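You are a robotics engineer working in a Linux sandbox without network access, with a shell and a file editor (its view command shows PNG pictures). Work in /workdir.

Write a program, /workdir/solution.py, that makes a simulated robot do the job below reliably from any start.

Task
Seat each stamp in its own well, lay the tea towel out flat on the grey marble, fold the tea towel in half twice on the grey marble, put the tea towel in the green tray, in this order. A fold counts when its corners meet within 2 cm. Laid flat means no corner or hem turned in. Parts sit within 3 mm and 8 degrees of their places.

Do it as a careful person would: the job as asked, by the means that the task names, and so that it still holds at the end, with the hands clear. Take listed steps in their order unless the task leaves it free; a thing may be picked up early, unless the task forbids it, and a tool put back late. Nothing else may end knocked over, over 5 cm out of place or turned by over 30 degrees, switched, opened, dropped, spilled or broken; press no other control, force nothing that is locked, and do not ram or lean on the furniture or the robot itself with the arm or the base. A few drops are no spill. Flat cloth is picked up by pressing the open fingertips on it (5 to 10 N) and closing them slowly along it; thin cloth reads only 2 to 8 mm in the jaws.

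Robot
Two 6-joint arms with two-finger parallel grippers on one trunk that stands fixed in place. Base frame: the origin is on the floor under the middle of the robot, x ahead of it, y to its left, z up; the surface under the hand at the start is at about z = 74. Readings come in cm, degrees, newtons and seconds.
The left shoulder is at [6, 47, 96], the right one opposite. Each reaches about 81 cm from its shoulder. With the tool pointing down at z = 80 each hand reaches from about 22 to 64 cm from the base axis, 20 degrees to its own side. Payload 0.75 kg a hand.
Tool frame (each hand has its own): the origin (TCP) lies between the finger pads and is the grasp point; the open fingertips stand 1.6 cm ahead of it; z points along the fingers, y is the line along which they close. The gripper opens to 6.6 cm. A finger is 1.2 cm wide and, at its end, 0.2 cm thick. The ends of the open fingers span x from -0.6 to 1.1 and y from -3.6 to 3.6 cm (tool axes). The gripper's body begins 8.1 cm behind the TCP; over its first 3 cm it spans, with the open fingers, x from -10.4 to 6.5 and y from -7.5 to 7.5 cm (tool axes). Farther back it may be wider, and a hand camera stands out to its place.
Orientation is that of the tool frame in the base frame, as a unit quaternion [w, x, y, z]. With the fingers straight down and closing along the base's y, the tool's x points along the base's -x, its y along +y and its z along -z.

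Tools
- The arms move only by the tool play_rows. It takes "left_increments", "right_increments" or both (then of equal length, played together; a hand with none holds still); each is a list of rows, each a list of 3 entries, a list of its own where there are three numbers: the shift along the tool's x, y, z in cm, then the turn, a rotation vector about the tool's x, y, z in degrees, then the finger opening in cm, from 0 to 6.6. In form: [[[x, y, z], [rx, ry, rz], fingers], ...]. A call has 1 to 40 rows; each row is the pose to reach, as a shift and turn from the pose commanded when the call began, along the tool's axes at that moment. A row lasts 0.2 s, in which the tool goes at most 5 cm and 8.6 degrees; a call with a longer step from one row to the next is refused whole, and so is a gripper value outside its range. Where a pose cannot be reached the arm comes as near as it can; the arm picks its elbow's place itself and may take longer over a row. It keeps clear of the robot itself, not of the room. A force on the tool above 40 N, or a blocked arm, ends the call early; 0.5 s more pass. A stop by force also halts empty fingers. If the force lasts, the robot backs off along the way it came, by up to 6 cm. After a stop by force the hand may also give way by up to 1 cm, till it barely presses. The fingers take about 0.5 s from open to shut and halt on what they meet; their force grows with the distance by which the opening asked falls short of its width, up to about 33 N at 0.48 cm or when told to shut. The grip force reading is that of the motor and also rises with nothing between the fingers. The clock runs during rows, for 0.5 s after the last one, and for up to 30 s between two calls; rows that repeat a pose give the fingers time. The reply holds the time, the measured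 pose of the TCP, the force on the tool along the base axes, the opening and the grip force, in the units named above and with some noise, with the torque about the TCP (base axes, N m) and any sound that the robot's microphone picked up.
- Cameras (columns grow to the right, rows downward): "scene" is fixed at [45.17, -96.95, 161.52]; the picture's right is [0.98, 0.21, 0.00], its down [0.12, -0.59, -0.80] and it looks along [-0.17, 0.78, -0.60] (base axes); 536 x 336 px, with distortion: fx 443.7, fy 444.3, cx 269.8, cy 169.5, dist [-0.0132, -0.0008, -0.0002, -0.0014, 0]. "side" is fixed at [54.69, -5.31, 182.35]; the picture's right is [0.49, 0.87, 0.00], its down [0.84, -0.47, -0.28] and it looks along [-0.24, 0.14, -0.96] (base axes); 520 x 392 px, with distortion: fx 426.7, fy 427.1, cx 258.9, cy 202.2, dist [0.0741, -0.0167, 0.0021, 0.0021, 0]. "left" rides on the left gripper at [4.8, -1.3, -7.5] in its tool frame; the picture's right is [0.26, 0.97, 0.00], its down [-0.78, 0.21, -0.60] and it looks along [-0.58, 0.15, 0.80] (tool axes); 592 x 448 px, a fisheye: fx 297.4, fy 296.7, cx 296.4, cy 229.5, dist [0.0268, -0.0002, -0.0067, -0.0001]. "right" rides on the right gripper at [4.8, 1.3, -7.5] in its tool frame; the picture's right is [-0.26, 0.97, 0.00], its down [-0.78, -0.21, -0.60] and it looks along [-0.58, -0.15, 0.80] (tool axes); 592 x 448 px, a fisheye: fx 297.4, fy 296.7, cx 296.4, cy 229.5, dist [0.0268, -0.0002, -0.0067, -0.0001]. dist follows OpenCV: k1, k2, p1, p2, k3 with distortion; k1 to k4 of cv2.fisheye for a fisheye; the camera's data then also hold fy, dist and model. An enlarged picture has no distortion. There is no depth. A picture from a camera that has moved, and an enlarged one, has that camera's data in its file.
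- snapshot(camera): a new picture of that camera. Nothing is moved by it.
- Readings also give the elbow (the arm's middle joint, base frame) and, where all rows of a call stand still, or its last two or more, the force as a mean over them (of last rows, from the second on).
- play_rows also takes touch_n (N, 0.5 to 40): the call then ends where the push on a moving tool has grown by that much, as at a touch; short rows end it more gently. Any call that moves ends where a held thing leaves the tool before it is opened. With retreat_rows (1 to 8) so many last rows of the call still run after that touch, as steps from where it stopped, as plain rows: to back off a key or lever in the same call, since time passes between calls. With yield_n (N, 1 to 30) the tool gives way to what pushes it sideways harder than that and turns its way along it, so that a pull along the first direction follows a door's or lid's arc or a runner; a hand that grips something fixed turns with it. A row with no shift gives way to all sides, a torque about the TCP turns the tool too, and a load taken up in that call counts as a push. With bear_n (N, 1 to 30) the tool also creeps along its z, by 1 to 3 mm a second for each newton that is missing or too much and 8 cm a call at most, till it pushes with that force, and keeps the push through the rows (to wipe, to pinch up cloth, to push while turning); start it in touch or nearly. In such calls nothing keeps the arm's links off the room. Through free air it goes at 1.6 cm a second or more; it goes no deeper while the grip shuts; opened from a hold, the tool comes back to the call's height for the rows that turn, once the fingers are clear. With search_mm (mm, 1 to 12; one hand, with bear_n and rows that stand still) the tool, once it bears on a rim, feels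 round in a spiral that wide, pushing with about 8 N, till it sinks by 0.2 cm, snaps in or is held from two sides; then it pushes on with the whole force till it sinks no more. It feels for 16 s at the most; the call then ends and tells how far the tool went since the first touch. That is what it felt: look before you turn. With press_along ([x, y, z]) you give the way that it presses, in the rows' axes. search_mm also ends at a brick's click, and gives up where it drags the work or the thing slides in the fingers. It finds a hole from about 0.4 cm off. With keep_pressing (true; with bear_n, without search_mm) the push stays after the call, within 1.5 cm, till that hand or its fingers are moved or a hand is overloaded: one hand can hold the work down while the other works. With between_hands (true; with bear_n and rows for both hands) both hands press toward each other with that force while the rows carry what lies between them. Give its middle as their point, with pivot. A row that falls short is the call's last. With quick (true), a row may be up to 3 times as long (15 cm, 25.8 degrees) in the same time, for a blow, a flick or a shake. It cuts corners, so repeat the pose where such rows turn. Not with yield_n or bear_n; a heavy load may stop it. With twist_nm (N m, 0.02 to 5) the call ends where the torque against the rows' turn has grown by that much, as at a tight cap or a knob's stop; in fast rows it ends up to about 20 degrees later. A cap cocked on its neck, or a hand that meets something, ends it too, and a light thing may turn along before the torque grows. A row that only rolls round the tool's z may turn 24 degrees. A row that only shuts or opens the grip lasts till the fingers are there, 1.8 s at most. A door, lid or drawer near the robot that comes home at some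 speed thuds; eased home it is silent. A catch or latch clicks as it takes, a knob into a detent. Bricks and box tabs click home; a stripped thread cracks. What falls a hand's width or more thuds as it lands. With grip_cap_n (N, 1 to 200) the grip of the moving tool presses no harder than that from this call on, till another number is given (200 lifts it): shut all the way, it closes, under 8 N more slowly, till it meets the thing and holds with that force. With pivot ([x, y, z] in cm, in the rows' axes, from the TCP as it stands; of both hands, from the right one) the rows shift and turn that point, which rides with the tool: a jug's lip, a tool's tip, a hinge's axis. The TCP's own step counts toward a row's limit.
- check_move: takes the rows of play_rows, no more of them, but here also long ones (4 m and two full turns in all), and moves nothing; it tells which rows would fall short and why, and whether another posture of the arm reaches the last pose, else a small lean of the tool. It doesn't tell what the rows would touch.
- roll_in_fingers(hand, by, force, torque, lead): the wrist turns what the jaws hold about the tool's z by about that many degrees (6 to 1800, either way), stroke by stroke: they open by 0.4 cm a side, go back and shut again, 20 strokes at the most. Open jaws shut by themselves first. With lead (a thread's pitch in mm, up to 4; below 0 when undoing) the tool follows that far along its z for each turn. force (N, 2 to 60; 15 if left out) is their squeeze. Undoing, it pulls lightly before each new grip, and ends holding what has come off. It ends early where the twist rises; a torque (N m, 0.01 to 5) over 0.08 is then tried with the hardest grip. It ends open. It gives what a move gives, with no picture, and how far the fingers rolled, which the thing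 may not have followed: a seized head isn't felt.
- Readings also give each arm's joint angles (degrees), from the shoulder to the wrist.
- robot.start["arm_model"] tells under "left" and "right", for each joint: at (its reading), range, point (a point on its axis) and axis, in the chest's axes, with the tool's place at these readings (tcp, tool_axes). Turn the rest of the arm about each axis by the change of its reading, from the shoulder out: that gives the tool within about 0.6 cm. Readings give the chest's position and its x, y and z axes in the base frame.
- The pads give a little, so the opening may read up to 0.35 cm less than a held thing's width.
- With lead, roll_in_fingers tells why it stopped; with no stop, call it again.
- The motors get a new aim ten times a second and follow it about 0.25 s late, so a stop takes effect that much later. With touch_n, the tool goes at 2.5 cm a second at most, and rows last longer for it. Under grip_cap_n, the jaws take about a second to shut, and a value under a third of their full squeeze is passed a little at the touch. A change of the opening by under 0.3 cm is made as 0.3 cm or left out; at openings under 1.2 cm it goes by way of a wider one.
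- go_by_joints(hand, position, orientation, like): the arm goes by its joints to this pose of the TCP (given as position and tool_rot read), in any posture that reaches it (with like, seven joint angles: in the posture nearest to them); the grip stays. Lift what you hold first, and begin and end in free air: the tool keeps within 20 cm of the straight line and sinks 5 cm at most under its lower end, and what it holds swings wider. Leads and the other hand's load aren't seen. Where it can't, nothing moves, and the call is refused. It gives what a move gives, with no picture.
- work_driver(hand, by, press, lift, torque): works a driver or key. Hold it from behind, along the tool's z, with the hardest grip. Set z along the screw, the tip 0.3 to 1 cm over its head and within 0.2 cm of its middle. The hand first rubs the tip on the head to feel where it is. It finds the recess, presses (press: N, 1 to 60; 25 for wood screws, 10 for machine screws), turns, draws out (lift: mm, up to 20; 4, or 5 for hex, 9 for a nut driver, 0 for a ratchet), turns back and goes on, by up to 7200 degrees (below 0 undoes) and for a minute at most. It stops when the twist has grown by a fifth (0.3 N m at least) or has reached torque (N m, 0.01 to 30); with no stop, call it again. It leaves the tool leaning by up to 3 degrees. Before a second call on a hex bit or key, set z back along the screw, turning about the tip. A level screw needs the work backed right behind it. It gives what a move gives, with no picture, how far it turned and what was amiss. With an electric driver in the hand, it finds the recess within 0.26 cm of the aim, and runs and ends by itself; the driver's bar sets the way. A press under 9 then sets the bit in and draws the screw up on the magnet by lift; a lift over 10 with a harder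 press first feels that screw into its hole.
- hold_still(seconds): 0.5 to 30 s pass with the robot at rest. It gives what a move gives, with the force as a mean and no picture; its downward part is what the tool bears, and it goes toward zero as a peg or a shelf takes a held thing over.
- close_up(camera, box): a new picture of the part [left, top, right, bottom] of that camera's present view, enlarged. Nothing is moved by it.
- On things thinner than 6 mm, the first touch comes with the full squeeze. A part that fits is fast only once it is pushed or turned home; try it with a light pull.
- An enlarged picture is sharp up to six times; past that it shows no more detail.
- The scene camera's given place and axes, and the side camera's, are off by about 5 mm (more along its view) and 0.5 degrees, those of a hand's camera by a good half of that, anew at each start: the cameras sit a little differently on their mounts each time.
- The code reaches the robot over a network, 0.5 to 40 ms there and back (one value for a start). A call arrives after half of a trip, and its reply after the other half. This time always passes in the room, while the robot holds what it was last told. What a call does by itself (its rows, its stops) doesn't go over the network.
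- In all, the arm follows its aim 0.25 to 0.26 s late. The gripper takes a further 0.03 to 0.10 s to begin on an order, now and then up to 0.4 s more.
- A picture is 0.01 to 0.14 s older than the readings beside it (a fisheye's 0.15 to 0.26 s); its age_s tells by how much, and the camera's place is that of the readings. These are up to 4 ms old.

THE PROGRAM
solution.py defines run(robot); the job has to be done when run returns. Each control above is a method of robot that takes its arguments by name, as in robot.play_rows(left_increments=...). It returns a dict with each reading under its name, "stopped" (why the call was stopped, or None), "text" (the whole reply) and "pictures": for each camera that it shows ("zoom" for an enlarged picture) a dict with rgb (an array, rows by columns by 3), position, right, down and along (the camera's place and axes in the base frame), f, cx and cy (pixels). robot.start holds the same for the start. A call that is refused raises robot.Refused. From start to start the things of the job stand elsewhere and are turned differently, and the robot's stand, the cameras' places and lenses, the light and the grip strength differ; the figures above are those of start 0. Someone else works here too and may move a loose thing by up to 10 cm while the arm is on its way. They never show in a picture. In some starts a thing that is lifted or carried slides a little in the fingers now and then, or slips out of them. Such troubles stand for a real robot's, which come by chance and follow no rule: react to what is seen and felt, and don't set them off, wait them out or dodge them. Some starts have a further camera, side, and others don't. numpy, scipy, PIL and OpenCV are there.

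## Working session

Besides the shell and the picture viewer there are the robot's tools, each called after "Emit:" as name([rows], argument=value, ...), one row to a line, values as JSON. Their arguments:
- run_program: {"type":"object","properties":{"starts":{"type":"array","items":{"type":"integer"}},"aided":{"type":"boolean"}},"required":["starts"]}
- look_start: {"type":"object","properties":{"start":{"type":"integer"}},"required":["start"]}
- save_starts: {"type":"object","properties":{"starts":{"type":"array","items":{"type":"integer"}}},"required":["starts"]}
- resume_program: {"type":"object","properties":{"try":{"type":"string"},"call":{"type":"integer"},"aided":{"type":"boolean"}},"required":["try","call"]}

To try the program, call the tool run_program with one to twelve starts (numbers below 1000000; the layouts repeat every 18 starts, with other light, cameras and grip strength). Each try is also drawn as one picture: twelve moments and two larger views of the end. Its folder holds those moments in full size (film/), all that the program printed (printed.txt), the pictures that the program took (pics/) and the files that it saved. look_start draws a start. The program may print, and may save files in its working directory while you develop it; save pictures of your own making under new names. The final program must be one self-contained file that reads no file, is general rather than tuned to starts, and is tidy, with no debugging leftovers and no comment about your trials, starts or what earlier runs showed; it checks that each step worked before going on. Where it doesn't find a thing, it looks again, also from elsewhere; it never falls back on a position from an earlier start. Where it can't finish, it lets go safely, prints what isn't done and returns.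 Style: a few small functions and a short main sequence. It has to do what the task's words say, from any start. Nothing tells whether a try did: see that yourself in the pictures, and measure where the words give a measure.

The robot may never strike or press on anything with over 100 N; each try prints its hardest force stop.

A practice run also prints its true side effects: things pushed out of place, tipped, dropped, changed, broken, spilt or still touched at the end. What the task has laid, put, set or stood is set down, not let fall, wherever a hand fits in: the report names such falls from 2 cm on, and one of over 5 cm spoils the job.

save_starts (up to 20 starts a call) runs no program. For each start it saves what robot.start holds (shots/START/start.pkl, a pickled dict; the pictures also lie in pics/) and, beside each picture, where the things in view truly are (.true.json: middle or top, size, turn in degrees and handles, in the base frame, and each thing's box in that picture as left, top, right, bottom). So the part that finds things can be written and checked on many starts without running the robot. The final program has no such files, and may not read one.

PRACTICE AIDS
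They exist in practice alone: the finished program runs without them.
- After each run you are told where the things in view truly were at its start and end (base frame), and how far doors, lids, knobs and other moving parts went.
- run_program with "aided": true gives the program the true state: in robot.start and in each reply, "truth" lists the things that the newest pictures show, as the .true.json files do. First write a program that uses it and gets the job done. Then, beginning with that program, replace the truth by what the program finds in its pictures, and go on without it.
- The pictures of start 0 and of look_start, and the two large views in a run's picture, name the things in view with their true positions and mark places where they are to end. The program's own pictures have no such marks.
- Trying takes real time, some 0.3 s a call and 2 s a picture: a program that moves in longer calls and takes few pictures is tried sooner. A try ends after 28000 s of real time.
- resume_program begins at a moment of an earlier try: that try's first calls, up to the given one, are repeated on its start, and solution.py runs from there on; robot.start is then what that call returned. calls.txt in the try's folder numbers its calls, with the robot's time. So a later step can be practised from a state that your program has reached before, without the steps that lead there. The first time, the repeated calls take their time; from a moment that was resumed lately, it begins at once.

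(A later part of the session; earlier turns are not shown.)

```bash
cd /workdir; python3 -W ignore dev/uv.py runs/082_start*; grep -H FORCE runs/082*/log.txt | tr '\n' ' '; for s in 46 112 113 114 115 117 119 120 121 122 123 134; do python3 dev/brief.py runs/082_start$s | grep -v "pressed\|hover\|^ *$\|!ridge\|!stage\|!shut\|!tray\|!end\|FORCE\|FOLDED" | cut -c1-150 | tr -d '\n' | sed 's/  */ /g'; echo; done
```

```text
082/113 f-1 h+1 O  e -0.2 +0.9 s -1.9 -1.6 z 0.6/0.3 0.0/0.3 | F2 d +3.8 -1.4 m +1.4 h -1.8 e' -1.9 +0.6 MAX 5.0/5.0 | tray d +3.6 -1.2 m +2.6 h -1.7 e' -1.2 +0.3 MAX 5.5/5.5
082/114 f+1 h+1 OS e -0.1 +0.2 s +0.3 +0.4 z 0.0/0.2 0.5/0.5 | F2 d +1.7 +0.1 m +1.3 h -1.1 e' -1.2 +0.1 MAX 2.7/2.7 | tray d +1.5 +0.1 m +2.0 h -1.0 e' -1.0 +0.2 MAX 3.1/3.2
082/115 f+1 h+1 O  e -0.1 +1.8 s -0.8 -0.8 z 1.1/0.2 0.0/0.0 | F2 d +2.1 -0.5 m +1.4 h -2.4 e' +0.0 +2.1 MAX 4.3/4.3 | tray d +1.9 -1.1 m +2.0 h -1.6 e' +0.3 +1.9 MAX 4.2/4.2
082/117 f+1 h+1 OS e -0.3 -0.1 s -0.0 +0.7 z 0.0/0.0 0.0/0.2 | F2 d +1.1 +1.8 m +0.2 h +0.0 e' -0.6 -1.1 MAX 2.1/2.2 | tray d +0.8 +1.9 m +0.4 h -0.0 e' -0.4 -0.8 MAX 2.1/2.1
082/119 f+1 h+1 OS e -0.3 +0.4 s +0.2 +0.6 z 0.2/0.3 0.1/0.6 | F2 d +1.2 +1.6 m -1.5 h +0.3 e' -0.2 -0.5 MAX 3.0/3.0 | tray d +1.3 +1.9 m -1.2 h +0.4 e' +0.0 -0.2 MAX 2.8/2.8
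082/120 f+1 h+1 OS e -0.3 +0.2 s -0.3 +0.5 z 0.7/0.6 0.0/0.2 | F2 d +1.4 +0.2 m -0.4 h -0.2 e' -0.3 +0.5 MAX 1.4/1.4 | tray d +0.9 +0.7 m +0.0 h -0.1 e' -0.5 +0.3 MAX 1.0/1.0
082/122 f+1 h+1 OS e -0.1 +0.1 s +0.1 +0.6 z 0.0/0.4 0.4/0.6 | F2 d +0.7 -0.2 m -0.5 h +0.3 e' -0.2 +0.7 MAX 1.2/1.3 | tray d +0.4 +0.5 m -0.0 h +0.2 e' -0.2 +0.4 MAX 0.6/0.9
082/123 f+1 h+1 OS e +0.2 +0.1 s +0.4 +0.8 z 0.7/0.8 0.0/0.3 | F2 d +0.9 +1.1 m -1.3 h +0.8 e' -0.2 -1.0 MAX 2.7/2.7 | tray d +0.4 +1.4 m -0.6 h +0.9 e' -0.1 -0.8 MAX 2.0/2.0
082/134 f+1 h+1 O  e +0.4 -2.3 s +1.3 -0.4 z 0.0/0.6 0.8/0.0 | F2 d -0.2 +2.7 m -0.2 h +0.0 e' +0.2 -1.4 MAX 3.0/3.0 | tray d -0.7 +2.9 m +0.6 h -0.1 e' +0.5 -1.0 MAX 3.1/3.1
082/46 f-1 h+1 OS e -0.5 -8.7 s -0.5 -7.8 z 0.3/0.2 0.0/0.1 | F2 d +1.1 -0.2 m -1.4 h +0.5 e' +0.1 -1.5 MAX 2.2/2.2 | tray d +1.1 -0.1 m -0.5 h +0.6 e' +0.0 -1.2 MAX 1.6/1.6
runs/082_start112/log.txt:FORCE [10] runs/082_start113/log.txt:FORCE [16] runs/082_start114/log.txt:FORCE [10] runs/082_start115/log.txt:FORCE [16] runs/082_start117/log.txt:FORCE [10] runs/082_start119/log.txt:FORCE [16] runs/082_start120/log.txt:FORCE [10] runs/082_start121/log.txt:FORCE [16] runs/082_start122/log.txt:FORCE [16] runs/082_start123/log.txt:FORCE [10] runs/082_start134/log.txt:FORCE [10] runs/082_start46/log.txt:FORCE [16] runs/082_start46 66s SURVEY 0.21 mis18.02 15.98 z[0.0,0.0,0.0,3.4] | L:c0@2.4/w3.4/l1 ok[0.22]; 0.75,1,30; trail R:c2@3.8/w3.4/l9 ok[0.36]; span45.7; EDGE False 167s SURVEY 0.53 mis28.86 28.86 z[2.5,0.1,0.1,0.3] | L:c3@1.6/w3.4/l0 ok[0.23]; 0.75,1,-54; trail R:c1@1.4/w3.4/l5 ok[0.33]; span45.4; R:c2@1.1/w3.4/l7 ok[0.26]; 0.84,-1,54; EDGE True span40.4; 301s SURVEY 0.97 mis0.65 12.27 z[0.5,1.3,0.1,0.0] | slide 324s SURVEY 0.97 mis0.66 12.27 z[0.4,1.3,0.1,0.0] | !note: 336.4 play_rows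 ["right hand out of reach, approached as far as the arm can: row 2 (row 2: the arm would R:c3@20.2/w3.4/l31 L:c1@20.0/w3.4/l5 ok[0.25, 0.26]; !note: 402.9 play_rows ['stopped in row 2 (right hand): the held thing left the tool; the commanded pose is now R:c1@6.1/w6.4/l21 L:c1@13.7/w6.4/l4 ok[0.38, 0.33]; ok[0.29]; END 455 /1441
runs/082_start112 64s SURVEY 0.21 mis15.42 15.27 z[0.0,0.0,0.0,3.1] | L:c0@2.0/w3.4/l1 ok[0.28]; 0.72,1,30; trail R:c2@3.4/w3.4/l2 ok[0.24]; span45.6; trail R:c2@4.0/w3.4/l5 ok[0.22]; span45.6; EDGE False 231s SURVEY 0.53 mis13.05 13.05 z[3.3,0.3,0.0,0.3] | L:c3@2.4/w3.4/l0 ok[0.22]; 0.71,1,-60; trail R:c1@4.1/w3.4/l13 ok[0.18]; span45.4; EDGE False 328s SURVEY 0.57 mis14.24 14.24 z[0.0,2.6,0.1,2.4] | !GAVE UP END 328 /1150
runs/082_start113 64s SURVEY 0.23 mis20.71 20.71 z[0.0,0.0,0.0,0.1] | L:c0@2.7/w3.4/l1 ok[0.22]; 0.83,1,36; trail R:c2@3.1/w3.4/l9 ok[0.26]; span45.7; EDGE False 169s SURVEY 0.58 mis21.73 21.73 z[1.8,0.0,0.0,0.2] | L:c3@0.9/w3.4/l0 ok[0.24]; 0.73,1,-54; trail R:c1@2.9/w3.4/l1 ok[0.19]; span45.3; R:c2@1.0/w3.4/l6 ok[0.26]; 0.88,-1,54; EDGE True span40.1; 306s SURVEY 0.97 mis0.66 12.28 z[1.0,0.2,0.1,0.0] | R:c3@19.4/w3.4/l29 L:c0@19.4/w3.4/l2 ok[0.24, 0.26]; R:c1@11.3/w6.4/l19 L:c3@22.9/w6.4/l2 ok[0.36, 0.38]; ok[0.31]; END 425 /1432
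runs/082_start114 64s SURVEY 0.22 mis17.52 17.52 z[0.0,0.0,0.0,2.7] | L:c0@1.9/w3.4/l1 ok[0.21]; 0.64,1,18; trail R:c2@3.5/w3.4/l1 ok[0.24]; span45.3; R:c1@2.6/w3.4/l5 MISS[0.0]; R:c1@0.8/w4.2/l5 ok[0.24]; 0.7,-1,60; EDGE True span40.7; 218s SURVEY 0.97 mis1.06 12.28 z[0.0,0.5,0.0,0.0] | slide 240s SURVEY 0.97 mis1.22 12.44 z[0.0,0.5,0.0,0.0] | !note: 252.3 play_rows ["right hand out of reach, approached as far as the arm can: row 3 (row 3: the arm would R:c0@20.0/w3.4/l31 L:c3@19.8/w3.4/l10 ok[0.24, 0.24]; R:c3@11.2/w6.4/l19 L:c3@22.8/w6.4/l2 ok[0.45, 0.32]; ok[0.32]; END 363 /1206
runs/082_start115 65s SURVEY 0.2 mis20.78 20.78 z[0.0,0.0,0.0,4.0] | L:c0@1.6/w3.4/l1 ok[0.23]; 0.85,1,24; trail R:c2@4.4/w3.4/l1 ok[0.3]; span45.5; R:c1@0.9/w3.4/l1 ok[0.23]; 0.8,-1,60; EDGE True span40.5; 196s SURVEY 0.98 mis1.18 12.24 z[0.0,0.0,0.8,0.0] | !note: 223.6 play_rows ['right hand out of reach, approached as far as the arm can: row 2 (row 2: joint 2 at it R:c0@20.1/w3.4/l34 L:c3@20.0/w3.4/l14 ok[0.2, 0.23]; R:c2@11.7/w6.4/l19 L:c0@22.9/w6.4/l2 ok[0.4, 0.79]; ok[0.26]; END 320 /1106
runs/082_start117 64s SURVEY 0.2 mis17.6 17.6 z[0.0,0.0,0.0,3.3] | L:c0@1.5/w3.4/l1 ok[0.2]; 0.62,1,30; trail R:c2@3.0/w3.4/l1 ok[0.35]; span45.2; R:c1@1.5/w3.4/l1 !note: 176.0 play_rows ['stopped in row 4 (right hand): the held thing left the tool; the commanded pose is now MISS[0.0]; R:c1@1.3/w4.2/l0 ok[0.25]; 0.76,-1,54; EDGE True span40.5; 225s SURVEY 0.97 mis1.05 12.15 z[0.0,0.0,0.0,0.0] | slide 247s SURVEY 0.98 mis8.19 12.79 z[0.0,0.0,0.0,0.0] | !note: 258.8 play_rows ["right hand out of reach, approached as far as the arm can: row 3 (row 3: the arm would R:c0@20.5/w3.4/l27 L:c2@19.6/w3.4/l9 ok[0.25, 0.25]; R:c3@12.2/w6.4/l19 L:c1@23.6/w6.4/l2 ok[0.8, 0.38]; ok[0.3]; END 369 /1229
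runs/082_start119 64s SURVEY 0.2 mis17.89 17.89 z[0.0,0.0,0.0,3.7] | L:c0@1.9/w3.4/l1 ok[0.28]; 0.8,1,30; trail R:c2@3.7/w3.4/l3 ok[0.48]; span45.5; R:c1@0.7/w3.4/l5 ok[0.28]; 0.73,-1,48; EDGE True span40.4; 198s SURVEY 0.98 mis1.08 12.37 z[0.1,0.1,0.3,0.0] | slide 220s SURVEY 0.98 mis0.75 12.36 z[0.0,0.1,0.3,0.0] | R:c0@20.0/w3.4/l25 L:c3@20.3/w3.4/l7 ok[0.26, 0.23]; R:c3@12.5/w6.4/l19 L:c3@23.3/w6.4/l2 ok[0.38, 0.32]; ok[0.28]; END 343 /1151
runs/082_start120 65s SURVEY 0.21 mis19.72 19.72 z[0.0,0.0,0.0,1.3] | L:c0@1.7/w3.4/l1 ok[0.27]; 0.8,1,30; trail R:c2@3.9/w3.4/l1 ok[0.2]; span45.3; R:c1@0.9/w3.4/l5 ok[0.24]; 0.67,-1,60; EDGE True span40.4; 208s SURVEY 0.98 mis1.16 12.31 z[0.1,0.0,0.0,0.0] | slide 231s SURVEY 0.98 mis0.76 12.37 z[0.0,0.0,0.0,0.0] | R:c0@20.3/w3.4/l25 L:c2@19.8/w3.4/l7 ok[0.24, 0.27]; R:c0@12.6/w6.4/l19 L:c1@24.0/w6.4/l2 ok[0.37, 0.31]; ok[0.34]; END 347 /1114
runs/082_start121 66s SURVEY 0.21 mis15.75 15.46 z[0.0,0.0,0.0,3.5] | L:c0@2.7/w3.4/l1 MISS[0.0]; none; L:c2@1.1/w3.4/l1 ok[0.28]; 0.75,1,-132; trail R:c0@5.8/w3.4/l13 ok[0.32]; span45.2; trail R:c0@6.1/w3.4/l7 ok[0.32]; span45.1; EDGE False 262s SURVEY 0.57 mis20.95 20.95 z[1.2,0.0,4.0,0.0] | !GAVE UP END 262 /870
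runs/082_start122 65s SURVEY 0.2 mis14.97 14.73 z[0.0,0.0,0.0,0.4] | L:c0@2.0/w3.4/l1 ok[0.26]; 0.75,1,24; trail R:c2@4.1/w3.4/l1 ok[0.36]; span45.3; R:c1@1.9/w3.4/l1 !note: 170.5 play_rows ['stopped in row 3 (right hand): the held thing left the tool; the commanded pose is now MISS[0.0]; !note: 183.4 play_rows ["right hand out of reach, approached as far as the arm can: row 1 (row 1: the arm can't !note: 184.3 play_rows ["right hand out of reach, approached as far as the arm can: row 1 (row 1: the arm can't !note: 185.8 play_rows ["right hand out of reach, approached as far as the arm can: row 1 (row 1: the arm can't !note: 191.3 play_rows ["right hand out of reach, approached as far as the arm can: row 1 (row 1: the arm can't R:c1@1.0/w4.2/l1 ok[0.13]; R:c1@1.3/w5.0/l1 ok[0.92]; 0.72,-1,54; EDGE True span40.6; 238s SURVEY 0.91 mis2.76 12.33 z[0.1,0.0,0.0,0.0] | L:c0@1.5/w3.4/l0 ok[0.23]; 0.78,1,-90; trail R:c2@3.6/w3.4/l1 ok[0.26]; span45.5; R:c1@1.4/w3.4/l5 MISS[0.0]; R:c1@1.1/w4.2/l6 ok[0.23]; 0.81,-1,54; EDGE True span40.5; 389s SURVEY 0.98 mis1.41 12.07 z[0.6,0.3,0.0,0.0] | slide 412s SURVEY 0.99 mis7.08 12.78 z[0.1,0.3,0.0,0.0] | R:c0@19.9/w3.4/l25 L:c3@20.1/w3.4/l7 ok[0.23, 0.26]; R:c3@12.3/w6.4/l19 L:c3@22.9/w6.4/l2 ok[0.43, 0.33]; ok[0.33]; END 540 /1692
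runs/082_start123 67s SURVEY 0.2 mis16.66 15.81 z[0.0,0.0,0.0,3.1] | L:c0@2.6/w3.4/l1 ok[0.23]; 0.6,1,30; trail R:c2@3.8/w3.4/l1 ok[0.25]; span45.4; R:c1@1.2/w3.4/l5 ok[0.25]; 0.8,-1,60; EDGE True span40.2; 198s SURVEY 0.98 mis0.84 12.09 z[0.1,0.0,0.1,0.1] | slide 221s SURVEY 0.99 mis0.66 12.26 z[0.0,0.0,0.1,0.1] | !note: 233.1 play_rows ["right hand out of reach, approached as far as the arm can: row 3 (row 3: the arm would R:c0@19.6/w3.4/l33 L:c3@19.8/w3.4/l5 ok[0.19, 0.21]; R:c3@12.3/w6.4/l19 L:c3@22.9/w6.4/l2 ok[0.36, 0.32]; ok[0.29]; END 336 /1096
runs/082_start134 64s SURVEY 0.21 mis16.14 16.14 z[0.0,0.0,0.0,2.9] | L:c0@2.6/w3.4/l11 ok[0.22]; 0.86,1,30; trail R:c2@4.1/w3.4/l1 ok[0.29]; span45.6; R:c1@1.1/w3.4/l0 ok[0.14]; 0.8,-1,54; EDGE True span40.2; 193s SURVEY 0.97 mis1.03 12.3 z[0.6,0.0,0.6,0.0] | R:c1@20.0/w3.4/l19 L:c3@20.3/w3.4/l25 ok[0.22, 0.24]; R:c2@11.7/w6.4/l19 L:c2@22.0/w6.4/l6 ok[0.36, 0.38]; ok[0.26]; END 309 /1015
```

```bash
cd /workdir; wc -l dev/src/*.py; cat dev/src/f_fold.py dev/src/g_run.py
```

```text
  427 dev/src/a_core.py
  154 dev/src/b_stampsee.py
  214 dev/src/c_stamps.py
  153 dev/src/d_clothsee.py
  448 dev/src/e_cloth.py
  206 dev/src/f_fold.py
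   40 dev/src/g_run.py
 1642 total
# ---------------------------------------------------------------- folding the towel

SCOOP_LEAN = 42


def ridge_turn(site, hand, spot, yaw, least=0):
    """The turn with which a hand pinches up a ridge along a bearing, leaning clear of the robot's body; None if it cannot."""
    most = min(8.7 * (spot[0] - site.edge - 5.3), 40 if hand == "right" else 26)
    return pinch_turn(hand, spot, yaw, [yaw], min(least, most), most)


def slant_for(site, spot, square, most):
    """The least yaw to the left of square to the hems with which the right hand can pinch at a spot, or else the greatest."""
    return next((square + slant for slant in range(9, most, 2) if ridge_turn(site, "right", spot, square + slant) is not None), square + most)


def take_line(arms, site, near, far, yaw, width, force):
    """Pinch up a ridge at both ends of a fold's line at once, and ease it off the marble."""
    ends, turns = {"left": far, "right": near}, {"left": ridge_turn(site, "left", far, yaw)}
    if turns["left"] is not None:
        turns["right"] = ridge_turn(site, "right", near, yaw, max(lean_of(turns["left"]) - 6, 18))
    if turns.get("right") is None:
        raise Trouble("the towel lies out of reach")
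    for hand in HANDS:
        arms.jump(hand, *tips_at(hand, at(ends[hand] - 2 * SIGN[hand] * way(yaw), TABLE + 9), yaw, 12 * (hand == "right"))[:2])
    empty = HANDS[::-1]
    for opening in (width, min(width + 0.8, OPEN), min(width + 1.6, OPEN)):
        for hand in empty:
            point = at(ends[hand], TABLE + 0.75) - turns[hand].apply(TIPS)
            arms.move(hand, point + [0, 0, 3.5], turns[hand], opening)
            arms.lower_onto(hand, point, turns[hand], within=0.08)
        HOOK[0]("hover", ends)
        pinch(arms, empty, force, 6)
        HOOK[0]("ridge")
        lift(arms, empty, by=1.2)
        empty = [hand for hand in empty if not holds_cloth(arms, hand)]
        if not empty:
            return
    raise Trouble("the fingers did not catch the towel")


def on_middle(towel, spot, outward, hem):
    """The place on the towel's middle line, beside the white stripe nearest to a spot, just inside the hem that lies outward."""
    outward = towel.stripe_way(spot, outward)
    side = way(bearing(outward) + 90)
    beside = side * np.sign(side @ hem) * WHITE_STRIPE / 2
    spot = towel.end_of(spot, outward) - 2.2 * outward
    return towel.white_stripe(spot - beside, side) + beside


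def close_view(arms, hand, spot):
    return Towel([view_from_above(arms, hand, spot, 88, 0, box(spot, 8))], spot - 10, spot + 10)


def middle_line(towel, hem):
    """For each hand its end of the line across the towel's middle, as measured from the left edge."""
    middle = towel.places.mean(0)
    across = towel.stripe_way(middle, [1, 0])
    along = way(bearing(across) + 90)
    middle = towel.end_of(middle, along) - BLUE_LENGTH / 2 * along
    return {hand: on_middle(towel, middle - SIGN[hand] * 12 * across, -SIGN[hand] * across, hem * along) for hand in HANDS}


def tug(arms, site, towel, shift):
    """Swing the towel round by the near part of its right hem, which may then lie on the board."""
    _, far, near, _ = towel.quadrilateral()
    hem = unit(far - near)
    spot, yaw = near + 4.5 * hem + 1.5 * way(bearing(hem) + 90), bearing(hem) + 90
    grip = reach_for(site, "right", np.maximum(spot, [0, site.low + 1]), yaw)
    arms.park("left")
    arms.jump("right", *tips_at("right", at(spot, TABLE + 12), yaw)[:2])
    if not grip or not pick_up(arms, "right", *grip, 4.2, astride=0.3):
        raise Trouble("the hem of the towel was not caught")
    stages = (0.3, 3.5), (0.9, 4.5), (1, 2.3)
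    carry(arms, {"right": [tips_at("right", at(spot + share * shift, TABLE + z), yaw + 1.5 * share * norm(shift)) for share, z in stages]}, 1.2)
    let_go(arms, "right")


def bring_into_reach(arms, site, towel, hem):
    """Shift the flat towel as little as will let the right hand reach the near end of its middle line; gives that line's ends."""
    for _ in range(4):
        ends = middle_line(towel, hem)
        near, square = ends["right"], bearing(ends["left"] - ends["right"])
        shifts = [vec(max(site.edge + 8.5 - near[0], 0) * (by > 0), -by) for by in np.arange(0, 14, 0.5)]
        shift = next((shift for shift in shifts if slant_for(site, near + shift + [0, 0.6], square, 21) < square + 21), shifts[-1])
        if not shift.any():
            return ends
        if shift[1] < -4.5:
            tug(arms, site, towel, shift[1] * vec(-0.75, 0.9))
        else:
            slide(arms, "right", np.maximum(near - [0, 7], [site.edge + 7, site.low + 2]), shift - [0, 0.7])
        towel = survey(arms, site, 11)
    raise Trouble("the towel could not be brought into reach")


def carry_line(arms, span, stages, lean=0, step=1.8, **options):
    """Take the line between the hands through stages of its middle, its bearing and its height."""
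    carry(arms, {hand: [tips_at(hand, at(middle - SIGN[hand] * span / 2 * way(line), TABLE + z), line, lean) for middle, line, z in stages]
                 for hand in HANDS}, step, **options)


def raise_line(arms, near, far, height, place, turned, lean):
    """Lift the towel by a line until it hangs double, and take that line to a place, turned to a bearing."""
    middle, line = (near + far) / 2, bearing(far - near)
    carry_line(arms, norm(far - near), [(middle, line, 6), (middle, line, height)])
    carry_line(arms, norm(far - near), [((middle + place) / 2, (line + turned) / 2, height), (place, turned, height)], lean)


def lay_outward(arms, site, near, far, depth, lane, reach):
    """Hang the doubled towel before the worktop, and draw it up over the edge until its fold is so far from that."""
    raise_line(arms, near, far, depth + 3.5, vec(site.edge + 10, lane), 90, 12)
    carry_line(arms, norm(far - near), [(vec(site.edge + x, lane), 90, z) for x, z in over_edge(depth, reach)], 12)
    let_go(arms, *HANDS, ahead=(2, 0))
    return vec(site.edge + reach - depth / 2 + 1, lane)


def lay_rightward(arms, site, near, far):
    """Lay the doubled towel down with a brisk pull from the left, so that its fold faces the right hand."""
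    span, end = norm(far - near), site.low + 2.5
    x = site.edge + 7 + span / 2
    raise_line(arms, near, far, 23.5, vec(x, end + 24), 0, 0)
    arms.wait(1.5)
    carry_line(arms, span, [(vec(x, end + y), 0, z) for y, z in ((19.5, 21.6), (14, 18.3), (8.5, 13), (3.5, 6.5))], step=14, quick=True)
    carry_line(arms, span, [(vec(x, end), 0, 1.4)])
    let_go(arms, *HANDS, ahead=(0, -1.5))
    return vec(x, end + 10)


def see_folded(arms, site, near, size):
    arms.park("right")
    picture = overlook(arms, "left", box(near, np.divide(size, 2) + 2))
    return Towel([picture], np.maximum(near - 20, [0, site.low - 1]), near + 20, TABLE + 0.3)


def fold_across(arms, site, towel):
    """Bring the short edges of the flat towel together; gives how it then lies, and the way its fold faces."""
    hem = towel.hem_end()
    ends = bring_into_reach(arms, site, towel, hem)
    square = bearing(ends["left"] - ends["right"])
    for hand in HANDS:
        ends[hand] = on_middle(close_view(arms, hand, ends[hand]), ends[hand], -SIGN[hand] * way(square), hem * way(square + 90))
    near, line = ends["right"] + 0.3 * way(square + 90), unit(ends["left"] - ends["right"])
    yaw = slant_for(site, near, square, 25)
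    fars = ends["left"] + 0.65 * way(square + 90) - np.outer(np.arange(0, 8, 0.5), line)
    far = next((far for far in fars if ridge_turn(site, "left", far, yaw) is not None), fars[-1])
    take_line(arms, site, near, far, yaw, 3.4, 8)
    far = far + max(WIDTH - 3.8 - norm(ends["left"] - near), 0) * line
    lane = max(site.low + WIDTH / 2 + 2.4, 3)
    if lane < 10:
        middle, facing = lay_outward(arms, site, near, far, LENGTH / 2 - 1.2, lane, 26.5), 0
    else:
        middle, facing = lay_rightward(arms, site, near, far), -90
    return see_folded(arms, site, middle, (LENGTH / 2, WIDTH)[::1 if facing == 0 else -1]), facing, hem


def second_line(half, facing, hem):
    """The ends of the line across the doubled towel: at its fold, which faces along a bearing, and at its hems."""
    a, b, c, d = half.quadrilateral(facing + 90)
    crest, hems = sorted([(a + b) / 2, (c + d) / 2], key=lambda spot: -spot @ way(facing))
    ahead = unit(unit(crest - hems) + way(bearing(half.stripe_way((crest + hems) / 2, way(facing + 90), 9)) - 90))
    middle = hems + (LENGTH / 4 - WHITE_STRIPE * (hem > 0) - 0.1) * ahead + BIAS[0] * (way(facing + 90) if facing == 0 else -way(facing + 90))
    return middle + 9.2 * ahead, middle - 9.2 * ahead


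def fold_along(arms, site, half, facing, hem):
    """Fold the doubled towel once more, square to its first fold."""
    far, near = second_line(half, facing, hem)[::1 if facing == 0 else -1]
    take_line(arms, site, near, far, bearing(far - near), 6.4, FORCE[0])
    lane = min(site.marble[1] - 3, 13)
    return see_folded(arms, site, lay_outward(arms, site, near, far, WIDTH / 2 - 2.5, lane, 17.5), (WIDTH / 2, LENGTH / 2))


def scooping(line, lean=SCOOP_LEAN):
    """The turn of the left hand that slants down toward a fold from along a bearing."""
    return tool(line - 90, lean, line + 180)


def scoop(arms, crest, line, depth, width=3.6):
    """Slide the lower finger of the slanting left hand under a fold, coming from along a bearing, and shut the fingers."""
    turn = scooping(line)
    lower = turn.apply(TIPS + [0, width / 2, 0])
    path = [(at(crest + out * way(line), TABLE + z) - lower, turn, width) for out, z in ((2, 8), (2, 1.5), (1.2, 0.2), (-depth, 0.2))]
    arms.jump("left", *path[0][:2])
    arms.follow({"left": path[:2]})
    arms.follow({"left": path[2:]}, step=0.5)
    arms.follow({"left": [(arms.goal("left")[0] + share * 0.6 * turn.apply([0, width / 2, 0]), None, width * (1 - share))
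                          for share in (0.25, 0.5, 0.75, 1, 1, 1)]})
    HOOK[0]("shut")
    return lift(arms, ["left"], by=2)


def put_in_tray(arms, site, packet):
    """Draw the folded towel by the middle of its last fold round toward the tray, and over the rim into it."""
    site.tray, site.tray_turn = find_tray(arms, site.tray)
    middle, _, _, across = packet.frame()
    crest, line, ahead = packet.end_of(middle, across), bearing(across), site.tray_turn + 90
    skew = next((skew for skew in range(0, 60, 5) if room(
        "left", at(crest + 2 * way(line + skew), TABLE + 2) - scooping(line + skew).apply(TIPS), scooping(line + skew)) > 8), 60)
    if not any(scoop(arms, crest, line + skew, depth) for depth in (1.0, 1.8, 2.6)):
        raise Trouble("the folded towel was not caught")
    path = [(crest + [1.5, 2], 3, 12), (crest + [4, 8], 3, 42), (site.tray - 20 * way(ahead) + [2, 0], 4, ahead - 15),
            (site.tray - 10 * way(ahead), 7, ahead), (site.tray, 5, ahead), (site.tray + 6.3 * way(ahead), 2.2, ahead)]
    turns = [scooping(toward + skew, lean) for (_, _, toward), lean in zip(path, [SCOOP_LEAN] * 5 + [25])]
    carry(arms, {"left": [(at(place, TABLE + z) - turn.apply(TIPS), turn, None) for (place, z, _), turn in zip(path, turns)]}, 1.5)
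    arms.follow({"left": [(None, None, 1.2)] * 3 + [(arms.goal("left")[0] - turns[-1].apply([0, 0, 6]), None, None)]}, step=1)
    return Towel([overlook(arms, "left", box(site.tray, TRAY / 2 + 1), -90)], site.tray - 18, site.tray + 18, TRAY_FLOOR + 0.3)
# ---------------------------------------------------------------- the job

def fold_and_put_away(arms, site):
    """One go at the towel, from however it lies."""
    towel = spread(arms, site)
    half, facing, hem = fold_across(arms, site, towel)
    if half.misfit(WIDTH, LENGTH / 2 - 0.6) > 3.5:
        raise Trouble("the first fold came out crooked")
    packet = fold_along(arms, site, half, facing, hem)
    if packet.misfit(LENGTH / 2 - 0.3, WIDTH / 2 + 0.3) > 3.5:
        raise Trouble("the second fold came out crooked")
    put_in_tray(arms, site, packet)


def put_towel_away(arms):
    """Spread the towel, fold it and lay it in the tray, anew if a step fails. True once that is done."""
    site = Site(arms)
    for _ in range(2):
        try:
            fold_and_put_away(arms, site)
            return True
        except Trouble as trouble:
            print(f"{trouble}; starting anew")
            set_down(arms, site)
    return False


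def run(robot):
    arms, undone = Arms(robot), ["the stamps", "the towel"]
    try:
        calibrate(arms)
        undone[:1] = [f"the {name} stamp" for name in seat_stamps(arms)]
        if put_towel_away(arms):
            undone.pop()
    except (Trouble, robot.Refused) as trouble:
        print(trouble)
    for hand in HANDS:
        arms.fingers(hand, OPEN, OPEN)
        arms.park(hand)
    print("not done: " + ", ".join(undone) if undone else "done")
```

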